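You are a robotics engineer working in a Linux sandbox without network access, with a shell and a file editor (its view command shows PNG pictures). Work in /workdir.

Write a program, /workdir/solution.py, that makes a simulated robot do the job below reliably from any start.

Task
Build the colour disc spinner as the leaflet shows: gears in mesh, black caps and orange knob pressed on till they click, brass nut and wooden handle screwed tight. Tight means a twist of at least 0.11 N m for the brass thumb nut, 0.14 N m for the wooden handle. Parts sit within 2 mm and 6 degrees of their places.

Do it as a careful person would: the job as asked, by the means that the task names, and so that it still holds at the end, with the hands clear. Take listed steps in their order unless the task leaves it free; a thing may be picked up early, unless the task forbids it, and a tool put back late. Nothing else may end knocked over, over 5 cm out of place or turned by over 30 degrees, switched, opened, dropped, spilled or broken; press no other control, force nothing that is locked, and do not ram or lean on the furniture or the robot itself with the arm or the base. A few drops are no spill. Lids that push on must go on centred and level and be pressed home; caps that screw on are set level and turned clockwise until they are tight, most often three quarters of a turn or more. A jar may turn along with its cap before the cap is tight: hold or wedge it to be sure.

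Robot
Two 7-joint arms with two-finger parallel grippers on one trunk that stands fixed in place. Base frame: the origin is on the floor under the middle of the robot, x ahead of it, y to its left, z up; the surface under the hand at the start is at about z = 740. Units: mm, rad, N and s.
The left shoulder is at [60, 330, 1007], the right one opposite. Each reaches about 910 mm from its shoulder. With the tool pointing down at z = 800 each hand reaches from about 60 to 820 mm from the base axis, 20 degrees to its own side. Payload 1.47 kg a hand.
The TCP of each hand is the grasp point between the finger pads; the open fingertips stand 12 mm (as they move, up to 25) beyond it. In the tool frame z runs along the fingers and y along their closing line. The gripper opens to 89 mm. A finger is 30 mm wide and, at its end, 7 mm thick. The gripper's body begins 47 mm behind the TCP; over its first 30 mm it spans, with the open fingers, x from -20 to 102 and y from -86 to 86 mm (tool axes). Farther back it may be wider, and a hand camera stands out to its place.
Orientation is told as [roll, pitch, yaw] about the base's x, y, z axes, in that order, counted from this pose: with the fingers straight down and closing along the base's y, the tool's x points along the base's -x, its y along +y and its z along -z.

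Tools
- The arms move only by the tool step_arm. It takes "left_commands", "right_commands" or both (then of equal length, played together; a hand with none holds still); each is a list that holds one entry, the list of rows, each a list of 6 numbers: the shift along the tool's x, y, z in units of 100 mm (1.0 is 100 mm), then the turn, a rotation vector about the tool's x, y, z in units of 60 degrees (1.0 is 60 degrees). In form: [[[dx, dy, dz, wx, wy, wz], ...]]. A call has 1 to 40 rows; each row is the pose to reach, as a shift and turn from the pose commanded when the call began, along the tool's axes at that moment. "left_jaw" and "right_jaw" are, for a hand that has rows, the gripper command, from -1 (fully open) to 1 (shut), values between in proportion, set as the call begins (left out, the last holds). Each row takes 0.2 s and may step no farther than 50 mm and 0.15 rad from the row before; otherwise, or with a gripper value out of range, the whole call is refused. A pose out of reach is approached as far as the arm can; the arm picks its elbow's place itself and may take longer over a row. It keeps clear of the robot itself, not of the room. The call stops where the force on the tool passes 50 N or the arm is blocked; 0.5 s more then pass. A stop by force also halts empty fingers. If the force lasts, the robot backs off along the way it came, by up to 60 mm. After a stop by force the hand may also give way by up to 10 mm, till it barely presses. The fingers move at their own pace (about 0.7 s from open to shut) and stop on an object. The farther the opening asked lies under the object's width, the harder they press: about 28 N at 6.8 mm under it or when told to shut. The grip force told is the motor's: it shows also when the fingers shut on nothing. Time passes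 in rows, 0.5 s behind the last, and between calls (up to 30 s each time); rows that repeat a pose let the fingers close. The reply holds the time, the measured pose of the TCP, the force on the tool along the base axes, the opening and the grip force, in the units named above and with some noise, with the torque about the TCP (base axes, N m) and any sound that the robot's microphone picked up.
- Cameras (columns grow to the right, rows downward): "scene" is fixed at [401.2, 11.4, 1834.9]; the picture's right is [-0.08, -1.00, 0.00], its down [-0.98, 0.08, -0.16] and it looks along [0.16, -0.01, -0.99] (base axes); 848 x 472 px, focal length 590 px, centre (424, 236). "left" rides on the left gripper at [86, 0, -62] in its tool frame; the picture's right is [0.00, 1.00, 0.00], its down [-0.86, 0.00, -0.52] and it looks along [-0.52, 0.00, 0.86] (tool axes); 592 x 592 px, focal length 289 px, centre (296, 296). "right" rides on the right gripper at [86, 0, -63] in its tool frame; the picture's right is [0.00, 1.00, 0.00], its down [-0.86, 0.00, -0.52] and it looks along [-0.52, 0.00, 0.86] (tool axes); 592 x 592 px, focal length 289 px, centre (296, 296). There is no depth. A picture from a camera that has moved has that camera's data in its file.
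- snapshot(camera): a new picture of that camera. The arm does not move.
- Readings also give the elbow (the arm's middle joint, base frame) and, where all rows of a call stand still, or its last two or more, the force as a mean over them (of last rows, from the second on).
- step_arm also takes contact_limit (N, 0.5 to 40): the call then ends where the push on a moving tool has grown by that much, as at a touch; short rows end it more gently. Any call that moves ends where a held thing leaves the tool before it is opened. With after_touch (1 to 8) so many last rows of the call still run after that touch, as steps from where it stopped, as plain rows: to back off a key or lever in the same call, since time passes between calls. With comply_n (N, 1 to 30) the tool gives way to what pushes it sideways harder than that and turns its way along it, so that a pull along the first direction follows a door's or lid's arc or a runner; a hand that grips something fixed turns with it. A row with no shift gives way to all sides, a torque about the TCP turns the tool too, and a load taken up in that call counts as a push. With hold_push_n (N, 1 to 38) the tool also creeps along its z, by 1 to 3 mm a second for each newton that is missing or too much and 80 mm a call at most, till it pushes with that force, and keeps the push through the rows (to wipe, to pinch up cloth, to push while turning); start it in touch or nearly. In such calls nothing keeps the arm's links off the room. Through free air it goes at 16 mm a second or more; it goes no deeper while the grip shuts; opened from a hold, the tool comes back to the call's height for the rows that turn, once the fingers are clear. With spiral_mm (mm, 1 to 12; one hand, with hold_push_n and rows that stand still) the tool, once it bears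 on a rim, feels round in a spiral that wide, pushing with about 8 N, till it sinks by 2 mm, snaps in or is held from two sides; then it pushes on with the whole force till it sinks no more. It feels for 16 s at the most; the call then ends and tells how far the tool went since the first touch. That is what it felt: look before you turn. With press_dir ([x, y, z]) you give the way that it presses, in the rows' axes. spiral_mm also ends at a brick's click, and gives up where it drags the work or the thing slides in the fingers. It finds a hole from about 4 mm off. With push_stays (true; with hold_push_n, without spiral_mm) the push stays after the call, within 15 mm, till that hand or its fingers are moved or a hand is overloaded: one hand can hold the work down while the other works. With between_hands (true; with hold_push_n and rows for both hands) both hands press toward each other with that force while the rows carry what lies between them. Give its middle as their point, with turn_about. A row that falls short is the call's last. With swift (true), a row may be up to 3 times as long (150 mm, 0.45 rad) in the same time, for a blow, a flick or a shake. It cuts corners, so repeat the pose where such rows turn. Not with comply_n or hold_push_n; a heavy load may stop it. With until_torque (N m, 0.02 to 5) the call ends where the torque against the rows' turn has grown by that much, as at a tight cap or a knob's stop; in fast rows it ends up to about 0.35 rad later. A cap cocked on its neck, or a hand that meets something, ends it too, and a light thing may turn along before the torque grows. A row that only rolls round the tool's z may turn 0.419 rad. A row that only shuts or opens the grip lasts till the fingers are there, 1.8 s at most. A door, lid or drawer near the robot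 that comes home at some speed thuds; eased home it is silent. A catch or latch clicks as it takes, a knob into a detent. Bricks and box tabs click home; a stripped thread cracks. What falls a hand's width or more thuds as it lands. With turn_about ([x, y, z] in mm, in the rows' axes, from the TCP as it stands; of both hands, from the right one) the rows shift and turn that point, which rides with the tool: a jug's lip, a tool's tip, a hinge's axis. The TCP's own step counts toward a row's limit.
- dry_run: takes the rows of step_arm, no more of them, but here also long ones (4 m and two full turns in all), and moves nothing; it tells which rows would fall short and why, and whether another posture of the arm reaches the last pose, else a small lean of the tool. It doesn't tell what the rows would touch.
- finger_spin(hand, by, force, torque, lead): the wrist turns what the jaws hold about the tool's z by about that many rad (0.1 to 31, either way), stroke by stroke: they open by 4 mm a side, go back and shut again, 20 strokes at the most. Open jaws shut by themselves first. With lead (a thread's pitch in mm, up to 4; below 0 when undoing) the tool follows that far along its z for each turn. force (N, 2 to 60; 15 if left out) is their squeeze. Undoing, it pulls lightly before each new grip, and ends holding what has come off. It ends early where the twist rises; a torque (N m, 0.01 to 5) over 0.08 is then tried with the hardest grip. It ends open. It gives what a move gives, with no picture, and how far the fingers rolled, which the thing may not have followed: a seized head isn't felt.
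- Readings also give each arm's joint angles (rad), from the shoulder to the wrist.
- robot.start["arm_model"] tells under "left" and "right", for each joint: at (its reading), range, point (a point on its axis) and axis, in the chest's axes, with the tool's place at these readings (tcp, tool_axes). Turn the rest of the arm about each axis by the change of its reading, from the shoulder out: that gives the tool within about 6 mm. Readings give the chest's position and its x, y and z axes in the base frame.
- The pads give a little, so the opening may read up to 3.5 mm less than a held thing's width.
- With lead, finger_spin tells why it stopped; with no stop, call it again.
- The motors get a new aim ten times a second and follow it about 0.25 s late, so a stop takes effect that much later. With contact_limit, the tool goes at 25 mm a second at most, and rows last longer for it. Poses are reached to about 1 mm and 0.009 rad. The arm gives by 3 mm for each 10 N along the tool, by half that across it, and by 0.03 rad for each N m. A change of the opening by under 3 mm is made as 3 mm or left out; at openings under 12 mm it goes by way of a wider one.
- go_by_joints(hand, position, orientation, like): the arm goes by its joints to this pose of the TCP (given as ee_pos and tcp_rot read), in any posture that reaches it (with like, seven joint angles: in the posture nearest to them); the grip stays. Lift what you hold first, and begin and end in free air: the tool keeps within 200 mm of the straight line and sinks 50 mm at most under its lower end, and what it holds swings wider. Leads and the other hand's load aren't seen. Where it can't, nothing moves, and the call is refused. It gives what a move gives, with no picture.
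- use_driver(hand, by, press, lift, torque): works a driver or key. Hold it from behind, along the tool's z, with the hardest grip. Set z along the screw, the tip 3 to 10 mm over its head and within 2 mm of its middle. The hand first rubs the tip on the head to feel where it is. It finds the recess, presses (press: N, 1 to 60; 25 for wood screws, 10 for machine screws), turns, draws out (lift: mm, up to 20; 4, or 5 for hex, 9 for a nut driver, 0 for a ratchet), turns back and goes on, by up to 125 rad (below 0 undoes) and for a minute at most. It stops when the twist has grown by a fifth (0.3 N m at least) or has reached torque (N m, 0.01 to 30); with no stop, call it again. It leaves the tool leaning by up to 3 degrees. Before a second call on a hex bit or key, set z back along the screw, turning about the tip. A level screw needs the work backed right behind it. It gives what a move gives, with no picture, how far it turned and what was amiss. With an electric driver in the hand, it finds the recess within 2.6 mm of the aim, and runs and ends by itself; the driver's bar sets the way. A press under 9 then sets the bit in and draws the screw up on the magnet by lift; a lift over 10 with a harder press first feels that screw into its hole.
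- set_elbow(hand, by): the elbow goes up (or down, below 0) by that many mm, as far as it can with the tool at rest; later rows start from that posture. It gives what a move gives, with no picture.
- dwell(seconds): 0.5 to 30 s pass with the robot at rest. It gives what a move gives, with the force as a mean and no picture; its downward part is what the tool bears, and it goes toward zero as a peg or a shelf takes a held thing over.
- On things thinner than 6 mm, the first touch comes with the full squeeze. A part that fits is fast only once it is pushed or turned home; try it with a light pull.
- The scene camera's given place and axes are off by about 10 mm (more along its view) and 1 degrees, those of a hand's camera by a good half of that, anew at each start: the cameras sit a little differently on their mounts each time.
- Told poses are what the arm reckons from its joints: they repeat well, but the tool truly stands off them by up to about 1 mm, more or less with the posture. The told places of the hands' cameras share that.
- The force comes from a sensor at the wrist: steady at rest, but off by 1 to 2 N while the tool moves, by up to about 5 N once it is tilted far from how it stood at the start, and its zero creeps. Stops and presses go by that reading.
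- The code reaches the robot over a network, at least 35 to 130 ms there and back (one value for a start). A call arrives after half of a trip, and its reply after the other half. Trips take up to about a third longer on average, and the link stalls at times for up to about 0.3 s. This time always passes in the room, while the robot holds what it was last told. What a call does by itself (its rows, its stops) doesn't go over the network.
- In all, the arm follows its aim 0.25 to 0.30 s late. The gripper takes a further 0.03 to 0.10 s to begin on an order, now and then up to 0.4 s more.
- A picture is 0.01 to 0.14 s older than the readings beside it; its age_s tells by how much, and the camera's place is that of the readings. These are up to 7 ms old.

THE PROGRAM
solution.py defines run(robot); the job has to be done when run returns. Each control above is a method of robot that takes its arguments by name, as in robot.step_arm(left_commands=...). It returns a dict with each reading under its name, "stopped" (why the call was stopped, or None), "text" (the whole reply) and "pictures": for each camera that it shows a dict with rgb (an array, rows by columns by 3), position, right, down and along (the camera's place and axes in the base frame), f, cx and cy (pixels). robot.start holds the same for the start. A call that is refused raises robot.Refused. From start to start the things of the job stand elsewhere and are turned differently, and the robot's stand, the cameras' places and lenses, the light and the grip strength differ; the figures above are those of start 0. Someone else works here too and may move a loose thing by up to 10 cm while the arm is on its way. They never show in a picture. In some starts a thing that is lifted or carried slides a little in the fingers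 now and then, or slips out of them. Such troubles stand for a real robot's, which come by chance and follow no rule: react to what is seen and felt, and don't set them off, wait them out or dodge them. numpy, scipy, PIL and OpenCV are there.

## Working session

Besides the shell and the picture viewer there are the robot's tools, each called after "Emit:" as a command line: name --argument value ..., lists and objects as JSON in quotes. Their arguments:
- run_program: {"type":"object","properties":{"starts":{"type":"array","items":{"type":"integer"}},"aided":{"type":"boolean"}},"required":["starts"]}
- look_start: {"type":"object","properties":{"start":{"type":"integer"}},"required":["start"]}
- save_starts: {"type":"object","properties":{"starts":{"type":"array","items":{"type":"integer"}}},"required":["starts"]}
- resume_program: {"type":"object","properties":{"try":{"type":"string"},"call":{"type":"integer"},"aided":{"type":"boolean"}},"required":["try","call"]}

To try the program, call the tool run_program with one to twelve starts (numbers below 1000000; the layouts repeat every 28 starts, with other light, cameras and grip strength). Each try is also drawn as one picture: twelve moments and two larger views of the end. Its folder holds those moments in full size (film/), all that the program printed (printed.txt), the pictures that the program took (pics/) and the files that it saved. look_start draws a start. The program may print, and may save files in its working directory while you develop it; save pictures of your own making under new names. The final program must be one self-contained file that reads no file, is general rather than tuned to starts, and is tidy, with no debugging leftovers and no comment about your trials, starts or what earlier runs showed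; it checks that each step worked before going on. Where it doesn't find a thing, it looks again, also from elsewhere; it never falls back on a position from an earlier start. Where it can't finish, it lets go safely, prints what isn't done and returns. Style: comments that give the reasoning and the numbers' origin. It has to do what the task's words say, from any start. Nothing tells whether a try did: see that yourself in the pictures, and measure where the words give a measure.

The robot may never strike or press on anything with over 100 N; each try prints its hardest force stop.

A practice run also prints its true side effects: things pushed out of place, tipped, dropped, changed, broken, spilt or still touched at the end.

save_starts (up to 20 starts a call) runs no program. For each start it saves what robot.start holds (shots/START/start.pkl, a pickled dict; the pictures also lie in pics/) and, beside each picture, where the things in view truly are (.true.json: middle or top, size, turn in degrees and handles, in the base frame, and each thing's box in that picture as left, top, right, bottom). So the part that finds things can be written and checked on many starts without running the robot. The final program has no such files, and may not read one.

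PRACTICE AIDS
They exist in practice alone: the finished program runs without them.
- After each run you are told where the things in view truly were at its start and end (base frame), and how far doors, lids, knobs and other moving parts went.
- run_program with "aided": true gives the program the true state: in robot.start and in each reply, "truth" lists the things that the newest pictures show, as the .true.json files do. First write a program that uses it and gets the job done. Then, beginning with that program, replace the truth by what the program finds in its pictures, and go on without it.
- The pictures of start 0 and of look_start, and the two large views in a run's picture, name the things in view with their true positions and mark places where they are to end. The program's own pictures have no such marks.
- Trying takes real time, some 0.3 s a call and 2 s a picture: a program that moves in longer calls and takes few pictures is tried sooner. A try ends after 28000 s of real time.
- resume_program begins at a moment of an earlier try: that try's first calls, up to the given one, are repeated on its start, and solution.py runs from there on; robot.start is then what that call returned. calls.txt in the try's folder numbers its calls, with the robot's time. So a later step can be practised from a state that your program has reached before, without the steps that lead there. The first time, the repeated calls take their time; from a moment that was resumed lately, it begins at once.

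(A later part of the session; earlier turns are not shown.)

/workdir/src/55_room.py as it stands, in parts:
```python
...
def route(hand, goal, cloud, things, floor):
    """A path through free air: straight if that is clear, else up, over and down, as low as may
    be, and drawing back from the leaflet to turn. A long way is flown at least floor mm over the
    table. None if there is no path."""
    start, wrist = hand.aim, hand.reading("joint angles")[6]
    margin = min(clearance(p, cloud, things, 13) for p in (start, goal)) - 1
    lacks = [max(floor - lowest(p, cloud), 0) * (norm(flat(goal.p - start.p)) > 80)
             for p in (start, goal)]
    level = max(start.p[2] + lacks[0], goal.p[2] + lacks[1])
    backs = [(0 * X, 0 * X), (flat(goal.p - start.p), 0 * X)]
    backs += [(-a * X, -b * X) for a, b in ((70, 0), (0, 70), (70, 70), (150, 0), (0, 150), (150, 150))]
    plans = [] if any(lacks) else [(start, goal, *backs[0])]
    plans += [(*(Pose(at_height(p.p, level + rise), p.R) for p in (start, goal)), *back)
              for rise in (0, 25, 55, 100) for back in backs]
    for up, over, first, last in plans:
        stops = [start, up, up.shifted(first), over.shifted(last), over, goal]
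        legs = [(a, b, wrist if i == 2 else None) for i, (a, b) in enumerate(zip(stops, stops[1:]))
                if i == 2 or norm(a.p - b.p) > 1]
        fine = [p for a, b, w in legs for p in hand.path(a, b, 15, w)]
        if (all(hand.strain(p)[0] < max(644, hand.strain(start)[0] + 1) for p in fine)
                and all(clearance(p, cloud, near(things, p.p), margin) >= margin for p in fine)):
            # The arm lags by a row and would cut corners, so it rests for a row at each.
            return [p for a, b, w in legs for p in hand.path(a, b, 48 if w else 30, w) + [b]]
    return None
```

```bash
        hand = next((h for h in self.hands if h.part), None)
        if hand is None:
            self.pick(kind)
        elif hand.hold.lean is not None:
            self.stage(hand)
        else:
            self.mount(hand, x, seat)
            return True
        return False

    def leave(self):
        """Sets down what is still held, and takes the hands away."""
        for hand in self.hands:
            if hand.part is self.base and hand.part:
                hand.shift(-lowest(hand.aim, self.cloud(hand)) * UP - 5 * UP, step=3, contact_limit=4)
                self.let_go(hand)
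            elif hand.part:
                hand.hold.lean = hand.hold.lean or 0.0
                self.stage(hand)
            self.rise(hand, TOP[AXLE3] + 20)
            self.park(hand)


def run(robot):
    job = Job(robot)
    names = [f"{kind.name} on {PIN_NAMES[x]}" for kind, x, _ in STEPS]
    try:
        job.attempt("base", job.ready_base)
        for name, step in zip(names, STEPS):
            job.attempt(name, lambda: job.advance(*step))
        print("The spinner is built.")
    except Trouble as trouble:
        print(f"Stopped: {trouble}. Not done: {', '.join(names[len(job.mounted):])}.")
    try:
        job.leave()
    except Trouble as trouble:
        print(f"The hands could not be put away: {trouble}")
EOF
cat > dev/debug.py <<'EOF'


# ======== DEV ONLY ========
import pickle, time as _time, traceback
np.set_printoptions(precision=2, suppress=True, linewidth=200)
_D = dict(n=0, calls=0, job=None, log=open('log.txt', 'w'), ctx='')
def _log(*a):
    j = _D['job']; print(f"[{j.link.readings['time'] if j else 0:6.1f} #{_D['calls']}]", *a, file=_D['log'], flush=True)
_call = Link.call
def call(self, name, **a):
    _D['calls'] += 1
    r = _call(self, name, **a)
    h = a.get('hand') or a.get('camera') or ('left' if 'left_commands' in a else 'right')
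    if name == 'snapshot':
        _D['truth'] = r.get('truth'); return r
    s = r.get('stopped') or ''
    notes = [l[:160] for l in r['text'].split('\n') if not l.startswith(('left_', 'right_', 'chest', 'time')) and 'joints allow' not in l and l != s and not l.startswith('stopped')]
    opts = {k: v for k, v in a.items() if 'commands' not in k and 'jaw' not in k and k != 'hand'}
    _log('     ', name[:4], h[0], len(a[h + '_commands'][0]) if name == 'step_arm' else '', opts or '', np.array(r[h + '_ee_pos']), np.round(np.array(r[h + '_tcp_rot']) / DEG, 1), 'gap', r[h + '_finger_gap'], 'F', np.array(r[h + '_contact_force']), 'j7 %.2f' % r[h + '_joint angles'][6], 'TOUCH' if 'changed by as much' in s else s[:200], notes or '')
    return r
Link.call = call
def _dump(things): return [(t.kind.name, t.pose.p, t.pose.R, t.mounted, t.propped) for t in things]
_shoot = Hand.shoot
def shoot(self):
    pic, pose, gap = _shoot(self); j = _D['job']; n = _D['n']; _D['n'] += 1
    d = {k: pic[k] for k in ('f', 'cx', 'cy')}
    d.update(png=cv2.imencode('.png', pic['rgb'])[1], p=pose.p, R=pose.R, gap=gap, hand=self.name, truth=_D.get('truth'), mount=(self.mount.p, self.mount.R), gains=self.gains, ctx=_D['ctx'], things=_dump(j.things), held=self.part and (self.part.kind.name, self.hold.grip.p, self.hold.grip.R), call=_D['calls'])
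    pickle.dump(d, open(f'v{n:03d}.pkl', 'wb')); _log('      view', n, _D['ctx'])
    return pic, pose, gap
Hand.shoot = shoot
def _true(t):
    key = {'short white spacer': 'white', 'tall grey spacer': 'grey', 'black cap': 'cap', 'orange knob': 'knob', 'brass nut': 'nut', 'wooden handle': 'handle', 'base': 'spinner base'}.get(t.kind.name, t.kind.name)
    ts = [q for q in _D.get('truth') or [] if key in q['name']]
    if not ts: return ''
    q = min(ts, key=lambda q: norm(t.middle - q['centre']))
    return f"| true d={t.middle - q['centre']} tilt {q['tilt']} yaw {q['yaw']} foot {q['foot_top_z'][0]}"
def _desc(t): return f"{t.kind.name} {t.middle} tilt {t.pose.tilt / DEG:.0f} az {bearing(t.pose.axis) / DEG:.0f} yaw {t.pose.yaw / DEG:.1f} s={t.score:.2f}{' propped' * t.propped}"
def _wrap(cls, name, before=None, after=None):
    f = getattr(cls, name)
    def g(self, *a, **k):
        old = _D['ctx']; _D['ctx'] = name if name not in ('advance', 'attempt') else old
        if before: _log(name, before(self, *a, **k))
        t = _time.process_time()
        try: r = f(self, *a, **k)
        except Trouble as e:
            _log('  !!', name, e); raise
        finally: _D['ctx'] = old
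        if after: _log('  ->', name, after(self, r, *a, **k), f'cpu {_time.process_time() - t:.1f}')
        return r
    setattr(cls, name, g)
_wrap(Job, 'attempt', lambda s, n, a: '=========== ' + n)
_wrap(Bench, 'survey', lambda s: '', lambda s, r: ''.join('\n        ' + _desc(t) for t in s.things) + ''.join(f'\n        mount {h.name} {h.mount.p - MOUNT.p} {turn_vector(h.mount.R @ MOUNT.R.T) / DEG}' for h in s.hands))
_wrap(Bench, 'inspect', lambda s, h, p: _desc(p), lambda s, r, h, p: _desc(p) + _true(p))
_wrap(Job, 'take_base', lambda s: '')
_wrap(Job, 'carry_base', lambda s: '', lambda s, r: _desc(s.base) + _true(s.base))
_wrap(Job, 'take', lambda s, h, p, T, o, g: f"{h.name} {T.p} off-vertical {angle_between(T.axis, -UP) / DEG:.0f} grip {o.grip.p} slant {o.grip.axis} lean {o.lean and round(o.lean / DEG)} cost {o.cost:.1f} gap {g}")
_wrap(Job, 'stage', lambda s, h: '')
_wrap(Job, 'make_room', lambda s, h, p: _desc(p))
_wrap(Job, 'aim_at', lambda s, h, x, y: f'yaw {y / DEG:.0f} grip {h.hold.grip.p} {h.hold.grip.axis[:2] / DEG} {h.hold.grip.yaw / DEG:.1f} pin {s.pin(x)}', lambda s, r, h, x, y: f'grip {h.hold.grip.p} {h.hold.grip.axis[:2] / DEG} {h.hold.grip.yaw / DEG:.1f} pin {s.pin(x)} base yaw {s.base.pose.yaw / DEG:.2f}')
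_wrap(Job, 'slide_on', lambda s, h, z, n: f'to {z:.1f}', lambda s, r, h, z, n: f'underside {(h.pose @ h.hold.grip).p} above {(h.pose @ h.hold.grip).p[2] - z:.1f}')
_wrap(Job, 'refit_mounted', None, lambda s, r, p, v, o, hs: f'{p.kind.name} d={r.pose.p - p.pose.p} yaw {p.pose.yaw / DEG:.1f}->{r.pose.yaw / DEG:.1f} s={r.score:.2f} ' + _true(p))
_wrap(Job, 'confirm', lambda s, h, p, x, z: '')
_fit = fit
def fit(shape, pose, views, *a, **k):
    r = _fit(shape, pose, views, *a, **k)
    if isinstance(shape, Group): _log('      basefit', r.pose.p, f'{r.pose.yaw / DEG:.2f} s={r.score:.2f}')
    elif _D['ctx'] == 'aim_at' and 'pivot' in k: _log('      gripfit', (views[0].tool.inverse() @ r.pose).p, (views[0].tool.inverse() @ r.pose).axis[:2] / DEG, f's={r.score:.2f}')
    elif _D['ctx'] == 'take': _log('      hoverfit', r.pose.p - pose.p, f's={r.score:.2f} weakest {r.weakest:.2f}')
    return r
_init = Job.__init__
def init(self, robot): _init(self, robot); _D['job'] = self
Job.__init__ = init
_run = run
def run(robot):
    try: _run(robot)
    except Exception:
        _log(traceback.format_exc()); raise
    _log('end')
EOF
cat > dev/mk.sh <<'EOF'
#!/bin/bash
# dev/mk.sh [extra files]: solution.py with the debug wrapper
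cd /workdir; cat src/*.py dev/debug.py "$@" > solution.py; python -m py_compile solution.py
EOF
chmod +x dev/mk.sh; dev/mk.sh; dev/py tmp/f.py; df -h /workdir | tail -1
```

```text
 0 |handle t90 c21.0 +14 a0 |white t0 c16.5 +10 a5 |cap t90 c22.7 +10 a0 |cap t90 c16.0 +14 a5 |knob t90 NONE t=11
 1 t=12
 2 |yellow t0 c13.6 +14 a5 |knob t90 NONE t=10
 3 t=10
 4 |handle t90 NONE |white t90 NONE |cap t0 c5.4 +6 a0 t=8
 5 |grey t90 c21.5 +14 a10 |cap t180 c25.5 +14 a5 t=10
 6 |handle t90 c12.7 +6 a21 |white t37 c16.2 +10 a8 |cap t179 c25.2 +14 a9 t=8
 7 |white t0 c16.8 +14 a55 |cap t90 NONE |knob t90 NONE t=8
 8 |grey t90 c21.0 +14 a0 |white t90 c22.9 +10 a0 t=7
 9 |yellow t0 c13.6 +14 a5 |nut t90 c23.8 +14 a40 t=10
10 |grey t0 NONE |white t0 NONE |knob t42 c3.5 +14 a42 t=10
11 |red t0 c13.1 +14 a5 |cap t89 c23.5 +14 a30 end |cap t178 c25.9 +6 a7 t=7
12 |white t90 c16.4 +14 a5 |cap t90 c16.0 +14 a5 t=10
13 |white t89 c22.9 +10 a1 t=10
14 t=10
15 |white t0 c15.6 +14 a15 |cap t90 c21.7 +14 a0 |nut t0 c12.9 +14 a5 t=8
16 |yellow t0 c13.6 +14 a5 |red t0 c13.1 +14 a5 |cap t90 c22.4 +10 a15 t=10
17 |red t0 c13.1 +14 a5 t=10
18 t=8
19 |white t90 c25.8 +6 a0 |white t90 c23.3 +10 a15 |cap t179 c25.9 +14 a6 t=11
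20 |handle t90 c21.0 +14 a0 |grey t90 c13.7 +6 a10 |white t0 c4.9 +6 a0 t=9
21 |grey t91 c23.1 +10 a26 t=8
22 |white t91 c18.6 +10 a1 |red t18 c13.8 +14 a3 t=10
23 |handle t90 c21.0 +10 a0 |white t90 c22.9 +10 a0 |yellow t0 c15.6 +14 a20 |red t0 c13.8 +14 a15 t=11
24 |handle t90 c21.0 +14 a10 |white t90 c19.5 +10 a16 t=10
25 |cap t90 c16.0 +14 a5 |knob t90 c26.0 +10 a0 end t=8
26 t=9
27 |white t90 c22.9 +10 a0 t=7
/dev/vda        252G  2.7G   79G   4% /
```

```bash
cd /workdir; sed -i 's/48 if w else 30/30 if w is None else 48/' src/55_room.py; dev/mk.sh
```

```text
(no output)
```

Emit:
run_program --starts '[1,3,14]' --aided true

```text
start 1: the program ran to its end; ended at 562 s after 236 calls; force stops 0; side effects: none; picture: runs/016_start1/film.png
truly, at the start (base frame, mm): spinner base middle [570.0, 54.0, 793.0], turned -152.0 degrees; short white spacer middle [589.0, 449.0, 761.0], turned 9.0 degrees; short white spacer middle [585.0, 409.0, 761.0], turned 36.0 degrees; tall grey spacer middle [538.0, 328.0, 766.0], turned 180.0 degrees; yellow double gear middle [712.0, 250.0, 771.0], turned 65.0 degrees; green pinion middle [558.0, 248.0, 787.0], turned 149.0 degrees; red crank gear middle [718.0, 409.0, 767.0], turned 30.0 degrees; rainbow disc middle [689.0, -172.0, 763.0], turned 88.0 degrees; black axle cap middle [712.0, -290.0, 763.0], turned -45.0 degrees; black axle cap middle [620.0, -307.0, 763.0], turned -79.0 degrees; orange crank knob middle [598.0, -342.0, 764.0], turned -32.0 degrees; brass thumb nut middle [687.0, -334.0, 763.0], turned 104.0 degrees; wooden handle middle [559.0, -262.0, 769.0], turned -154.0 degrees; disc parts board middle [620.0, -249.0, 748.0], turned -89.0 degrees; gear parts board middle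 [630.0, 338.0, 748.0], turned -90.0 degrees
truly, at the end (base frame, mm): spinner base middle [369.0, -1.0, 793.0], turned 89.0 degrees; short white spacer middle [589.0, 449.0, 761.0], turned 9.0 degrees; short white spacer middle [585.0, 409.0, 761.0], turned 36.0 degrees; tall grey spacer middle [369.0, 257.0, 750.0], turned 19.0 degrees; yellow double gear middle [712.0, 250.0, 771.0], turned 65.0 degrees; green pinion middle [558.0, 248.0, 787.0], turned 150.0 degrees; red crank gear middle [718.0, 409.0, 767.0], turned 30.0 degrees; rainbow disc middle [689.0, -172.0, 763.0], turned 88.0 degrees; black axle cap middle [712.0, -290.0, 763.0], turned -45.0 degrees; black axle cap middle [620.0, -307.0, 763.0], turned -79.0 degrees; orange crank knob middle [598.0, -342.0, 764.0], turned -32.0 degrees; brass thumb nut middle [687.0, -334.0, 763.0], turned 104.0 degrees; wooden handle middle [368.0, -123.0, 800.0], turned -54.0 degrees; blue cloth middle [611.0, -459.0, 766.0], its own corners [[733.0, -455.0, 745.0], [625.0, -495.0, 745.0], [490.0, -485.0, 764.0], [623.0, -465.0, 792.0]], 20% lying open; grey tray middle [635.0, -485.0, 752.0], turned 180.0 degrees; gear parts board middle [630.0, 338.0, 748.0], turned -90.0 degrees
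tall grey spacer on the first axle: it catches 39 mm over its place
tall grey spacer on the first axle: it catches 39 mm over its place
tall grey spacer on the first axle: it catches 39 mm over its place
tall grey spacer on the first axle: it catches 39 mm over its place
tall grey spacer on the first axle: it catches 39 mm over its place
tall grey spacer on the first axle: it catches 39 mm over its place
tall grey spacer on the first axle: it catches 39 mm over its place
tall grey spacer on the first axle: it catches 39 mm over its place
tall grey spacer on the first axle: it catches 39 mm over its place
Stopped: tall grey spacer on the first axle could not be done. Not done: tall grey spacer on the first axle, short white spacer on the middle axle, short white spacer on the long axle, yellow double gear on the middle axle, green pinion on the long axle, red crank gear on the first axle, black cap on the first axle, black cap on the middle axle, orange knob on the crank pin, rainbow disc on the long axle, brass nut on the long axle.

start 3: the program ran to its end; ended at 638 s after 339 calls; force stops 9, the hardest at 50 N; side effects: none; picture: runs/016_start3/film.png
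truly, at the start (base frame, mm): spinner base middle [597.0, 92.0, 793.0], turned -24.0 degrees; short white spacer middle [576.0, 264.0, 761.0], turned 50.0 degrees; short white spacer middle [528.0, 418.0, 761.0], turned 64.0 degrees; tall grey spacer middle [615.0, 452.0, 766.0], turned -45.0 degrees; yellow double gear middle [665.0, 293.0, 771.0], turned -91.0 degrees; green pinion middle [515.0, 267.0, 787.0], turned -111.0 degrees; red crank gear middle [722.0, 433.0, 767.0], turned 143.0 degrees; rainbow disc middle [660.0, -188.0, 763.0], turned -83.0 degrees; black axle cap middle [511.0, -175.0, 763.0], turned 86.0 degrees; black axle cap middle [739.0, -266.0, 763.0], turned 111.0 degrees; orange crank knob middle [646.0, -342.0, 764.0], turned -125.0 degrees; brass thumb nut middle [582.0, -337.0, 763.0], turned -101.0 degrees; wooden handle middle [543.0, -83.0, 753.0], turned -87.0 degrees; disc parts board middle [626.0, -233.0, 748.0], turned -83.0 degrees; gear parts board middle [615.0, 354.0, 748.0], turned -91.0 degrees
truly, at the end (base frame, mm): spinner base middle [368.0, -5.0, 793.0], turned 89.0 degrees; short white spacer middle [369.0, 23.0, 767.0], turned 38.0 degrees; short white spacer middle [384.0, 191.0, 745.0], turned 48.0 degrees; tall grey spacer middle [367.0, -40.0, 772.0], turned -155.0 degrees; yellow double gear middle [665.0, 293.0, 771.0], turned -91.0 degrees; green pinion middle [515.0, 267.0, 787.0], turned -111.0 degrees; red crank gear middle [722.0, 433.0, 767.0], turned 143.0 degrees; rainbow disc middle [660.0, -188.0, 763.0], turned -83.0 degrees; black axle cap middle [511.0, -175.0, 763.0], turned 86.0 degrees; black axle cap middle [739.0, -266.0, 763.0], turned 111.0 degrees; orange crank knob middle [646.0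, -342.0, 764.0], turned -125.0 degrees; brass thumb nut middle [582.0, -337.0, 763.0], turned -101.0 degrees; wooden handle middle [366.0, -127.0, 800.0], turned 63.0 degrees; blue cloth middle [611.0, -458.0, 766.0], its own corners [[733.0, -455.0, 745.0], [625.0, -495.0, 745.0], [490.0, -485.0, 764.0], [623.0, -465.0, 792.0]], 20% lying open; gear parts board middle [615.0, 354.0, 748.0], turned -91.0 degrees; grey tray middle [635.0, -485.0, 752.0], turned -180.0 degrees
one
short white spacer on the long axle: the right hand was stopped on its way: stopped in row 8 (right hand): the force on the tool passed its limit at 50 N (the readings are from after the stop); the commanded pose is now the measured one
short white spacer on the long axle: the right hand was stopped on its way: stopped in row 8 (right hand): the force on the tool passed its limit at 50 N (the readings are from after the stop); the commanded pose is now the measured one
short white spacer on the long axle: the right hand was stopped on its way: stopped in row 8 (right hand): the force on the tool passed its limit at 50 N (the readings are from after the stop); the commanded pose is now the measured one
short white spacer on the long axle: the right hand was stopped on its way: stopped in row 8 (right hand): the force on the tool passed its limit at 50 N (the readings are from after the stop); the commanded pose is now the measured one
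short white spacer on the long axle: the right hand was stopped on its way: stopped in row 8 (right hand): the force on the tool passed its limit at 50 N (the readings are from after the stop); the commanded pose is now the measured one
short white spacer on the long axle: the right hand was stopped on its way: stopped in row 8 (right hand): the force on the tool passed its limit at 50 N (the readings are from after the stop); the commanded pose is now the measured one
short white spacer on the long axle: the right hand was stopped on its way: stopped in row 8 (right hand): the force on the tool passed its limit at 50 N (the readings are from after the stop); the commanded pose is now the measured one
short white spacer on the long axle: the right hand was stopped on its way: stopped in row 8 (right hand): the force on the tool passed its limit at 50 N (the readings are from after the stop); the commanded pose is now the measured one
short white spacer on the long axle: the right hand was stopped on its way: stopped in row 8 (right hand): the force on the tool passed its limit at 50 N (the readings are from after the stop); the commanded pose is now the measured one
Stopped: short white spacer on the long axle could not be done. Not done: short white spacer on the long axle, yellow double gear on the middle axle, green pinion on the long axle, red crank gear on the first axle, black cap on the first axle, black cap on the middle axle, orange knob on the crank pin, rainbow disc on the long axle, brass nut on the long axle.

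start 14: the program ran to its end; ended at 253 s after 189 calls; force stops 8, the hardest at 66 N; side effects: none; picture: runs/016_start14/film.png
truly, at the start (base frame, mm): spinner base middle [611.0, 148.0, 793.0], turned -167.0 degrees; short white spacer middle [480.0, 457.0, 745.0], turned 110.0 degrees; short white spacer middle [668.0, 469.0, 761.0], turned 22.0 degrees; tall grey spacer middle [733.0, 428.0, 766.0], turned 115.0 degrees; yellow double gear middle [721.0, 342.0, 771.0], turned -161.0 degrees; green pinion middle [636.0, 291.0, 787.0], turned -171.0 degrees; red crank gear middle [591.0, 494.0, 767.0], turned -179.0 degrees; rainbow disc middle [673.0, -146.0, 763.0], turned -87.0 degrees; black axle cap middle [628.0, -245.0, 763.0], turned -107.0 degrees; black axle cap middle [685.0, -234.0, 763.0], turned 169.0 degrees; orange crank knob middle [656.0, -294.0, 764.0], turned 104.0 degrees; brass thumb nut middle [522.0, -81.0, 763.0], turned -73.0 degrees; wooden handle middle [701.0, -293.0, 769.0], turned -172.0 degrees; disc parts board middle [635.0, -188.0, 748.0], turned -87.0 degrees
truly, at the end (base frame, mm): spinner base middle [497.0, 123.0, 793.0], turned 175.0 degrees; short white spacer middle [480.0, 457.0, 745.0], turned 110.0 degrees; short white spacer middle [668.0, 469.0, 761.0], turned 22.0 degrees; tall grey spacer middle [733.0, 428.0, 766.0], turned 115.0 degrees; yellow double gear middle [721.0, 342.0, 771.0], turned -161.0 degrees; green pinion middle [636.0, 291.0, 787.0], turned -171.0 degrees; red crank gear middle [591.0, 494.0, 767.0], turned -179.0 degrees; rainbow disc middle [673.0, -146.0, 763.0], turned -87.0 degrees; black axle cap middle [628.0, -245.0, 763.0], turned -107.0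 degrees; black axle cap middle [685.0, -234.0, 763.0], turned 169.0 degrees; orange crank knob middle [656.0, -294.0, 764.0], turned 104.0 degrees; brass thumb nut middle [522.0, -81.0, 763.0], turned -73.0 degrees; wooden handle middle [701.0, -293.0, 769.0], turned -172.0 degrees; blue cloth middle [611.0, -408.0, 766.0], its own corners [[733.0, -405.0, 745.0], [625.0, -445.0, 745.0], [490.0, -435.0, 764.0], [623.0, -415.0, 792.0]], 20% lying open; gear parts board middle [630.0, 388.0, 748.0], turned -90.0 degrees; grey tray middle [635.0, -435.0, 752.0], turned -180.0 degrees
base: the right hand was stopped on its way: stopped in row 8 (right hand): the force on the tool passed its limit at 50 N (the readings are from after the stop); the commanded pose is now the measured one
base: the right hand was stopped on its way: stopped in row 8 (right hand): the force on the tool passed its limit at 50 N (the readings are from after the stop); the commanded pose is now the measured one
base: the left hand was stopped on its way: stopped in row 11 (left hand): the held thing left the tool; the commanded pose is now the measured one
base: the right hand was stopped on its way: stopped in row 7 (right hand): the force on the tool passed its limit at 50 N (the readings are from after the stop); the commanded pose is now the measured one
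base: the right hand was stopped on its way: stopped in row 7 (right hand): the force on the tool passed its limit at 50 N (the readings are from after the stop); the commanded pose is now the measured one
base: the right hand was stopped on its way: stopped in row 7 (right hand): the force on the tool passed its limit at 66 N (the readings are from after the stop); the commanded pose is now the measured one
base: the right hand was stopped on its way: stopped in row 7 (right hand): the force on the tool passed its limit at 50 N (the readings are from after the stop); the commanded pose is now the measured one
base: the right hand was stopped on its way: stopped in row 7 (right hand): the force on the tool passed its limit at 52 N (the readings are from after the stop); the commanded pose is now the measured one
base: the right hand was stopped on its way: stopped in row 7 (right hand): the force on the tool passed its limit at 50 N (the readings are from after the stop); the commanded pose is now the measured one
Stopped: base could not be done. Not done: wooden handle on the stud, tall grey spacer on the first axle, short white spacer on the middle axle, short white spacer on the long axle, yellow double gear on the middle axle, green pinion on the long axle, red crank gear on the first axle, black cap on the first axle, black cap on the middle axle, orange knob on the crank pin, rainbow disc on the long axle, brass nut on the long axle.
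```

```bash
cd /workdir; grep -v "view [0-9]* survey" runs/016_start14/log.txt | cut -c1-230 | head -110
```

```text
[   0.0 #0] attempt =========== base
[   0.0 #0] survey 
[   5.8 #1]       step r 26  [ 334.6 -436.  1001. ] [  -0.2    0.2 -144.6] gap 88.8 F [-0.3  0.3 -0.3] j7 -0.91  
[   6.8 #2]       step r 2  [ 329.7 -449.9  999.7] [   0.2   -0.2 -149.9] gap 88.8 F [-0.1  0.2  0.1] j7 -0.85  
[  12.5 #3]       step l 26  [499.4 625.1 961. ] [  10.3   14.5 -144.9] gap 88.8 F [-0.4  0.2  0.2] j7 -0.27  
[  14.5 #4]       step l 7  [545.2 620.3 929.5] [  0.   21.8 180. ] gap 88.8 F [-0.5  0.4  0.2] j7 -0.99  
[  16.3 #6]       step l 6  [515.1 420.1 929. ] [  -0.2   22.  -179.9] gap 88.8 F [-0.3  0.8  0.3] j7 -0.21  
[  18.1 #8]       step l 5  [675.  399.6 930.2] [   0.    22.2 -179.9] gap 88.8 F [-0.2  0.5  0.4] j7 -0.32  
[  20.3 #10]       step l 7  [674.5 139.1 930.8] [ -0.1  22.1 169.8] gap 88.8 F [-0.2  0.5  0.2] j7 0.07  
[  21.9 #12]       step l 5  [516.3 130.8 929.5] [ -0.1  21.9 159.9] gap 88.8 F [-0.1  0.5  0. ] j7 0.15  
[  23.7 #14]       step l 5  [569.9  -9.9 929.8] [  0.3  21.9 150.2] gap 88.8 F [-0.2  0.6  0. ] j7 0.04  
[  25.8 #16]       step l 7  [375.2 180.6 928.9] [ -0.1  22.4 179.8] gap 88.8 F [-0.2  0.3  0.4] j7 0.87  
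[  27.3 #18]       step l 2  [355.  230.2 950. ] [ -0.2  22.1 179.8] gap 23.6 F [-0.3  0.3  0.2] j7 0.73  
[  28.1 #19]       step l 1  [355.  230.1 949.9] [ -0.2  22.  179.8] gap 23.6 F [-0.3  0.3  0.2] j7 0.73  
[  29.1 #21]       step l 2  [335.3 280.6 969.7] [  0.   22.2 179.8] gap 23.6 F [-0.2  0.4  0.2] j7 0.58  
[  29.9 #22]       step l 1  [335.4 280.6 969.7] [  0.   22.1 179.8] gap 23.6 F [-0.3  0.4  0.3] j7 0.58  
[  32.6 #24]       step l 8  [ 329.8  450.2 1000.1] [  0.2  -0.1 150. ] gap 23.6 F [0.1 0.2 0.1] j7 -0.32  
[  34.8 #25]       step r 8  [ 543.1 -613.7  931.2] [   0.5   21.1 -179.1] gap 88.8 F [-0.2  0.6  0.4] j7 -0.89 stopped in row 8 (right hand): the force on the tool passed its limit at 50 N (the readings are from after the stop); 
[  34.8 #25]   !! survey the right hand was stopped on its way: stopped in row 8 (right hand): the force on the tool passed its limit at 50 N (the readings are from after the stop); the commanded pose is now the measured one
[  34.8 #25] survey 
[  37.0 #26]       step r 8  [ 329.8 -450.4 1001.7] [  -0.2    0.2 -149.9] gap 88.8 F [-0.4  0.2  0.1] j7 -0.85  ['stops so far: 1, the hardest at 50 N']
[  39.2 #27]       step l 8  [544.5 620.5 929.8] [ -0.1  21.9 179.9] gap 88.8 F [-0.4  0.7  0.6] j7 -0.10  ['stops so far: 1, the hardest at 50 N']
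[  41.0 #29]       step l 6  [514.9 419.1 929.2] [ -0.2  21.9 179.9] gap 88.8 F [-0.3  0.6  0.4] j7 0.33  ['stops so far: 1, the hardest at 50 N']
[  42.6 #31]       step l 5  [675.7 400.7 931.4] [   0.3   22.1 -179.8] gap 88.8 F [-0.3  0.8  0.6] j7 0.35  ['stops so far: 1, the hardest at 50 N']
[  44.7 #33]       step l 7  [675.4 139.5 930.3] [  0.1  22.2 170. ] gap 88.8 F [-0.3  0.4  0.6] j7 0.68  ['stops so far: 1, the hardest at 50 N']
[  46.3 #35]       step l 5  [516.5 129.6 930.2] [ -0.3  21.9 159.8] gap 88.8 F [-0.1  0.5  0.5] j7 0.59  ['stops so far: 1, the hardest at 50 N']
[  48.0 #37]       step l 5  [570.4  -9.7 930.3] [  0.1  22.  150.3] gap 88.8 F [-0.2  0.5  0.3] j7 0.60  ['stops so far: 1, the hardest at 50 N']
[  50.0 #39]       step l 7  [375.3 180.7 929.9] [  0.1  22.2 180. ] gap 88.8 F [-0.3  0.6  0.4] j7 1.22  ['stops so far: 1, the hardest at 50 N']
[  52.4 #41]       step l 8  [329.7 450.1 999.8] [  0.    0.  149.9] gap 88.8 F [0.  0.2 0.2] j7 -0.05  ['stops so far: 1, the hardest at 50 N']
[  54.7 #42]       step r 8  [ 543.7 -613.7  929.7] [   0.2   21.  -179.7] gap 88.8 F [-2.   3.2  1. ] j7 -0.89 stopped in row 8 (right hand): the force on the tool passed its limit at 50 N (the readings are from after the stop); 
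[  54.7 #42]   !! survey the right hand was stopped on its way: stopped in row 8 (right hand): the force on the tool passed its limit at 50 N (the readings are from after the stop); the commanded pose is now the measured one
[  54.7 #42] survey 
[  56.8 #43]       step r 8  [ 328.5 -451.6 1000.4] [   0.1    0.3 -149.6] gap 88.8 F [-0.5  0.1 -0.2] j7 -0.84  ['stops so far: 2, the hardest at 50 N']
[  59.0 #44]       step l 8  [545.1 620.1 930. ] [  0.   22.  179.9] gap 88.8 F [-0.4  0.6  0.5] j7 0.17  ['stops so far: 2, the hardest at 50 N']
[  60.9 #46]       step l 6  [515.1 419.6 930.7] [  0.   22.  179.9] gap 88.8 F [-0.2  0.7  0.4] j7 0.66  ['stops so far: 2, the hardest at 50 N']
[  62.6 #48]       step l 5  [675.  400.2 929.8] [  0.   22.  179.9] gap 88.8 F [0.  0.6 0.4] j7 0.61  ['stops so far: 2, the hardest at 50 N']
[  64.8 #50]       step l 7  [675.9 140.4 929.7] [  0.   22.2 170.4] gap 88.8 F [-0.2  0.7  0.5] j7 0.86  ['stops so far: 2, the hardest at 50 N']
[  66.5 #52]       step l 5  [517.  130.7 930.4] [ -0.1  21.9 160. ] gap 88.8 F [-0.1  0.9  0.5] j7 0.94  ['stops so far: 2, the hardest at 50 N']
[  68.1 #54]       step l 5  [570.  -10.5 930. ] [ -0.2  22.  149.7] gap 88.8 F [0.  0.9 0.5] j7 0.82  ['stops so far: 2, the hardest at 50 N']
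[  70.2 #56]       step l 7  [375.5 180.6 929.9] [   0.4   22.1 -180. ] gap 88.8 F [-0.2  0.5  0.5] j7 1.41  ['stops so far: 2, the hardest at 50 N']
[  72.5 #58]       step l 8  [ 329.6  449.5 1001.1] [  0.2  -0.3 150.1] gap 88.8 F [-0.1  0.3  0.3] j7 0.16  ['stops so far: 2, the hardest at 50 N']
[  74.7 #59]       step r 8  [ 545.9 -614.6  928.4] [   0.8   21.4 -179.7] gap 88.0 F [-1.7 10.   1.1] j7 -0.90  ['stops so far: 2, the hardest at 50 N']
[  76.5 #61]       step r 6  [ 513.8 -423.8  932.5] [ -0.6  22.2 179.8] gap 88.8 F [-0.2  0.3 -0.3] j7 -0.33  ['stops so far: 2, the hardest at 50 N']
[  78.3 #63]       step r 5  [ 674.7 -400.7  931.2] [ -0.7  22.1 179.8] gap 88.8 F [-0.2  0.3 -0.1] j7 -0.26  ['stops so far: 2, the hardest at 50 N']
[  80.4 #65]       step r 7  [ 674.5 -140.5  929.4] [   0.    21.9 -170.1] gap 88.8 F [ 0.1  0.2 -0.3] j7 0.18  ['stops so far: 2, the hardest at 50 N']
[  82.0 #67]       step r 5  [ 516.9 -130.4  930.3] [   0.    22.3 -160.1] gap 88.8 F [-0.3  0.3 -0.3] j7 0.12  ['stops so far: 2, the hardest at 50 N']
[  83.7 #69]       step r 5  [569.3  10.3 929.3] [   0.    22.  -149.8] gap 88.8 F [-0.4  0.3 -0.1] j7 0.14  ['stops so far: 2, the hardest at 50 N']
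[  85.8 #71]       step r 7  [ 375.4 -181.   930.8] [  0.1  22.  180. ] gap 88.8 F [-0.3  0.3  0.1] j7 0.68  ['stops so far: 2, the hardest at 50 N']
[  87.4 #73]       step r 2  [ 355.3 -230.2  950.8] [   0.1   21.8 -179.8] gap 23.6 F [ 0.2  0.2 -0.1] j7 0.54  ['stops so far: 2, the hardest at 50 N']
[  88.2 #74]       step r 1  [ 355.4 -230.2  950.9] [   0.1   21.8 -179.8] gap 23.6 F [0.3 0.3 0. ] j7 0.54  ['stops so far: 2, the hardest at 50 N']
[  89.2 #76]       step r 2  [ 335.2 -280.1  970.7] [   0.    21.9 -179.8] gap 23.6 F [-0.1  0.1  0.1] j7 0.41  ['stops so far: 2, the hardest at 50 N']
[  90.0 #77]       step r 1  [ 335.4 -280.   970.7] [   0.1   21.8 -179.8] gap 23.6 F [-0.2  0.3  0. ] j7 0.41  ['stops so far: 2, the hardest at 50 N']
[  90.0 #78]   -> survey 
        base [609.98 147.89 751.  ] tilt 0 az -170 yaw -166.6 s=0.74
        board [ 633.67 -188.16  748.  ] tilt 0 az 157 yaw -86.8 s=0.67
        board [628.93 388.17 748.  ] tilt 0 az -135 yaw 90.0 s=0.68
        tray [ 634.57 -435.76  752.5 ] tilt 0 az -13 yaw -180.0 s=0.73
        leaflet [783.69  98.3  740.  ] tilt 70 az -180 yaw -89.9 s=0.76
        shirt [649.16 659.27 745.  ] tilt 0 az -112 yaw -0.9 s=0.33
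        red crank gear [589.99 494.15 765.73] tilt 0 az -22 yaw 0.8 s=0.85
        rainbow disc [ 671.57 -146.4   762.42] tilt 0 az 93 yaw 3.2 s=0.73
        yellow double gear [719.66 342.27 770.52] tilt 0 az 2 yaw 19.0 s=0.81
        green pinion [634.87 291.35 786.97] tilt 0 az 175 yaw 8.9 s=0.78
        wooden handle [ 699.16 -294.04  768.4 ] tilt 89 az 98 yaw 7.6 s=0.57
        orange knob [ 654.78 -294.41  763.33] tilt 90 az 14 yaw -76.0 s=0.75
        brass nut [520.82 -81.97 763.18] tilt 0 az -21 yaw -0.0 s=0.51
        black cap [ 683.23 -235.25  762.44] tilt 0 az -79 yaw -0.0 s=0.57
        black cap [ 626.89 -245.34  762.6 ] tilt 0 az -91 yaw -0.0 s=0.56
        tall grey spacer [731.58 428.35 765.59] tilt 0 az 123 yaw -0.0 s=0.70
        short white spacer [478.88 456.97 745.01] tilt 0 az -45 yaw -0.0 s=0.63
        short white spacer [666.75 469.28 760.78] tilt 0 az -174 yaw 0.0 s=0.57
        mount left [ 0.73 -3.45 -2.97] [-0.1  -0.4   0.21]
        mount right [-3.77  1.72  6.96] [ 0.61 -0.48  0.1 ] cpu 28.8
[  90.0 #78] carry_base 
[  90.0 #78] take_base 
[ 120.4 #79]       step r 8  [ 329.2 -450.4 1000.3] [   0.    -0.2 -150.1] gap 23.6 F [-0.1  0.4  0.1] j7 -0.48  ['stops so far: 2, the hardest at 50 N']
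[ 123.3 #80]       step l 11  [613.1 148.9 843.7] [ -0.1  -0.3 103.5] gap 84.8 F [0.3 0.5 0.4] j7 -0.33  ['stops so far: 2, the hardest at 50 N']
[ 123.3 #81]       view 32 take_base
[ 123.3 #81]       basefit [610.45 148.51 739.72] -166.64 s=0.68
[ 124.3 #82]       step l 1  [614.5 149.1 835.1] [ -0.2  -0.2 103.5] gap 84.8 F [0.1 0.2 0.2] j7 -0.33  ['stops so far: 2, the hardest at 50 N']
[ 126.7 #83]       step l 9 {'contact_limit': 5} [614.4 149.7 799.4] [  0.    0.2 103.4] gap 84.8 F [0.1 0.4 0.7] j7 -0.33  ['stops so far: 2, the hardest at 50 N']
[ 128.2 #84]       step l 1  [614.2 149.6 799.6] [  0.    0.3 103.4] gap 73.2 F [0.2 0.  0.6] j7 -0.33  ['stops so far: 2, the hardest at 50 N']
[ 129.7 #85]       step l 5  [613.9 149.9 834.1] [  0.    0.2 103.4] gap 73.2 F [ 0.3  0.4 -6. ] j7 -0.33  ['stops so far: 2, the hardest at 50 N']
[ 132.4 #86]       step l 30  [462.   98.5 834.8] [-0.1  0.2 68.5] gap 56.8 F [0.4 0.4 0.4] j7 -0.57 stopped in row 11 (left hand): the held thing left the tool; the commanded pose is now the measured one ['stops so far: 2, the ha
[ 132.4 #86]   !! carry_base the left hand was stopped on its way: stopped in row 11 (left hand): the held thing left the tool; the commanded pose is now the measured one
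[ 133.5 #87]       step l 3  [462.1  98.7 877.6] [-0.2  0.2 68.6] gap 0.0 F [0.3 0.3 0.3] j7 -0.57  ['stops so far: 2, the hardest at 50 N']
[ 133.5 #87] survey 
[ 138.3 #88]       step l 21  [520.  675.7 905.2] [  0.1  21.8 179.9] gap 88.8 F [0.  0.5 0.8] j7 0.06  ['stops so far: 2, the hardest at 50 N']
[ 140.2 #90]       step l 6  [490.4 473.8 904.3] [ -0.2  22.  180. ] gap 88.8 F [0.3 1.  0.6] j7 0.55  ['stops so far: 2, the hardest at 50 N']
[ 141.8 #92]       step l 5  [650.3 455.  904.9] [   0.1   22.2 -179.9] gap 88.8 F [-0.1  0.8  0.7] j7 0.55  ['stops so far: 2, the hardest at 50 N']
[ 144.1 #94]       step l 7  [650.2 195.  905.7] [  0.1  21.9 170.1] gap 88.8 F [0.2 0.8 0.6] j7 0.84  ['stops so far: 2, the hardest at 50 N']
[ 145.7 #96]       step l 5  [491.5 185.8 904.1] [ -0.1  22.1 160. ] gap 88.8 F [0.4 0.4 0.7] j7 0.90  ['stops so far: 2, the hardest at 50 N']
[ 147.3 #98]       step l 5  [545.3  45.2 905.1] [ -0.1  22.1 149.8] gap 88.8 F [0.5 1.  0.6] j7 0.85  ['stops so far: 2, the hardest at 50 N']
[ 149.4 #100]       step l 7  [349.7 234.6 904.4] [  0.2  22.  179.9] gap 88.8 F [0.  0.6 0.8] j7 1.33  ['stops so far: 2, the hardest at 50 N']
[ 151.8 #102]       step l 8  [ 328.9  450.2 1001. ] [ -0.1   0.1 150.4] gap 88.8 F [0.3 0.2 0.3] j7 0.25  ['stops so far: 2, the hardest at 50 N']
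[ 153.7 #103]       step r 8  [ 480.1 -613.9  925.6] [   2.3   15.9 -172.2] gap 88.4 F [-0.2  0.7  0.2] j7 -0.58 stopped in row 7 (right hand): the force on the tool passed its limit at 50 N (the readings are from after the stop);
[ 153.7 #103]   !! survey the right hand was stopped on its way: stopped in row 7 (right hand): the force on the tool passed its limit at 50 N (the readings are from after the stop); the commanded pose is now the measured one
[ 153.7 #103] survey 
[ 155.5 #104]       step r 6  [ 328.2 -452.1 1002.7] [  -0.6    0.7 -149.8] gap 88.4 F [-0.3  0.1  0.1] j7 -0.52  ['stops so far: 3, the hardest at 50 N']
[ 157.7 #105]       step l 8  [519.5 675.  905.1] [ -0.3  22.  179.7] gap 88.8 F [0.  0.5 1. ] j7 0.06  ['stops so far: 3, the hardest at 50 N']
[ 159.5 #107]       step l 6  [490.7 474.2 905.9] [   0.    22.1 -179.9] gap 88.8 F [-0.1  0.9  0.7] j7 0.55  ['stops so far: 3, the hardest at 50 N']
[ 161.2 #109]       step l 5  [650.5 455.5 905.1] [   0.1   22.  -179.8] gap 88.8 F [-0.2  0.8  0.8] j7 0.55  ['stops so far: 3, the hardest at 50 N']
[ 163.2 #111]       step l 7  [650.4 195.5 905.1] [  0.  22. 170.] gap 88.8 F [0.1 0.9 0.6] j7 0.84  ['stops so far: 3, the hardest at 50 N']
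[ 164.8 #113]       step l 5  [492.3 185.6 905.5] [  0.1  22.1 160.2] gap 88.8 F [0.1 0.7 0.7] j7 0.90  ['stops so far: 3, the hardest at 50 N']
[ 166.7 #115]       step l 5  [544.4  44.5 905.2] [ -0.3  22.  150.1] gap 88.8 F [0.1 0.9 0.5] j7 0.85  ['stops so far: 3, the hardest at 50 N']
[ 168.7 #117]       step l 7  [350.4 235.7 904.2] [  0.   21.9 179.9] gap 88.8 F [0.4 0.4 0.7] j7 1.33  ['stops so far: 3, the hardest at 50 N']
[ 171.1 #119]       step l 8  [ 330.3  450.6 1000.8] [  0.1   0.2 150.1] gap 88.8 F [0.3 0.4 0.5] j7 0.24  ['stops so far: 3, the hardest at 50 N']
[ 173.0 #120]       step r 8  [ 480.  -612.7  925.5] [   1.4   16.  -171.5] gap 88.4 F [-0.8  1.5  0.1] j7 -0.62 stopped in row 7 (right hand): the force on the tool passed its limit at 50 N (the readings are from after the stop);
[ 173.0 #120]   !! survey the right hand was stopped on its way: stopped in row 7 (right hand): the force on the tool passed its limit at 50 N (the readings are from after the stop); the commanded pose is now the measured one
[ 173.0 #120] survey 
```

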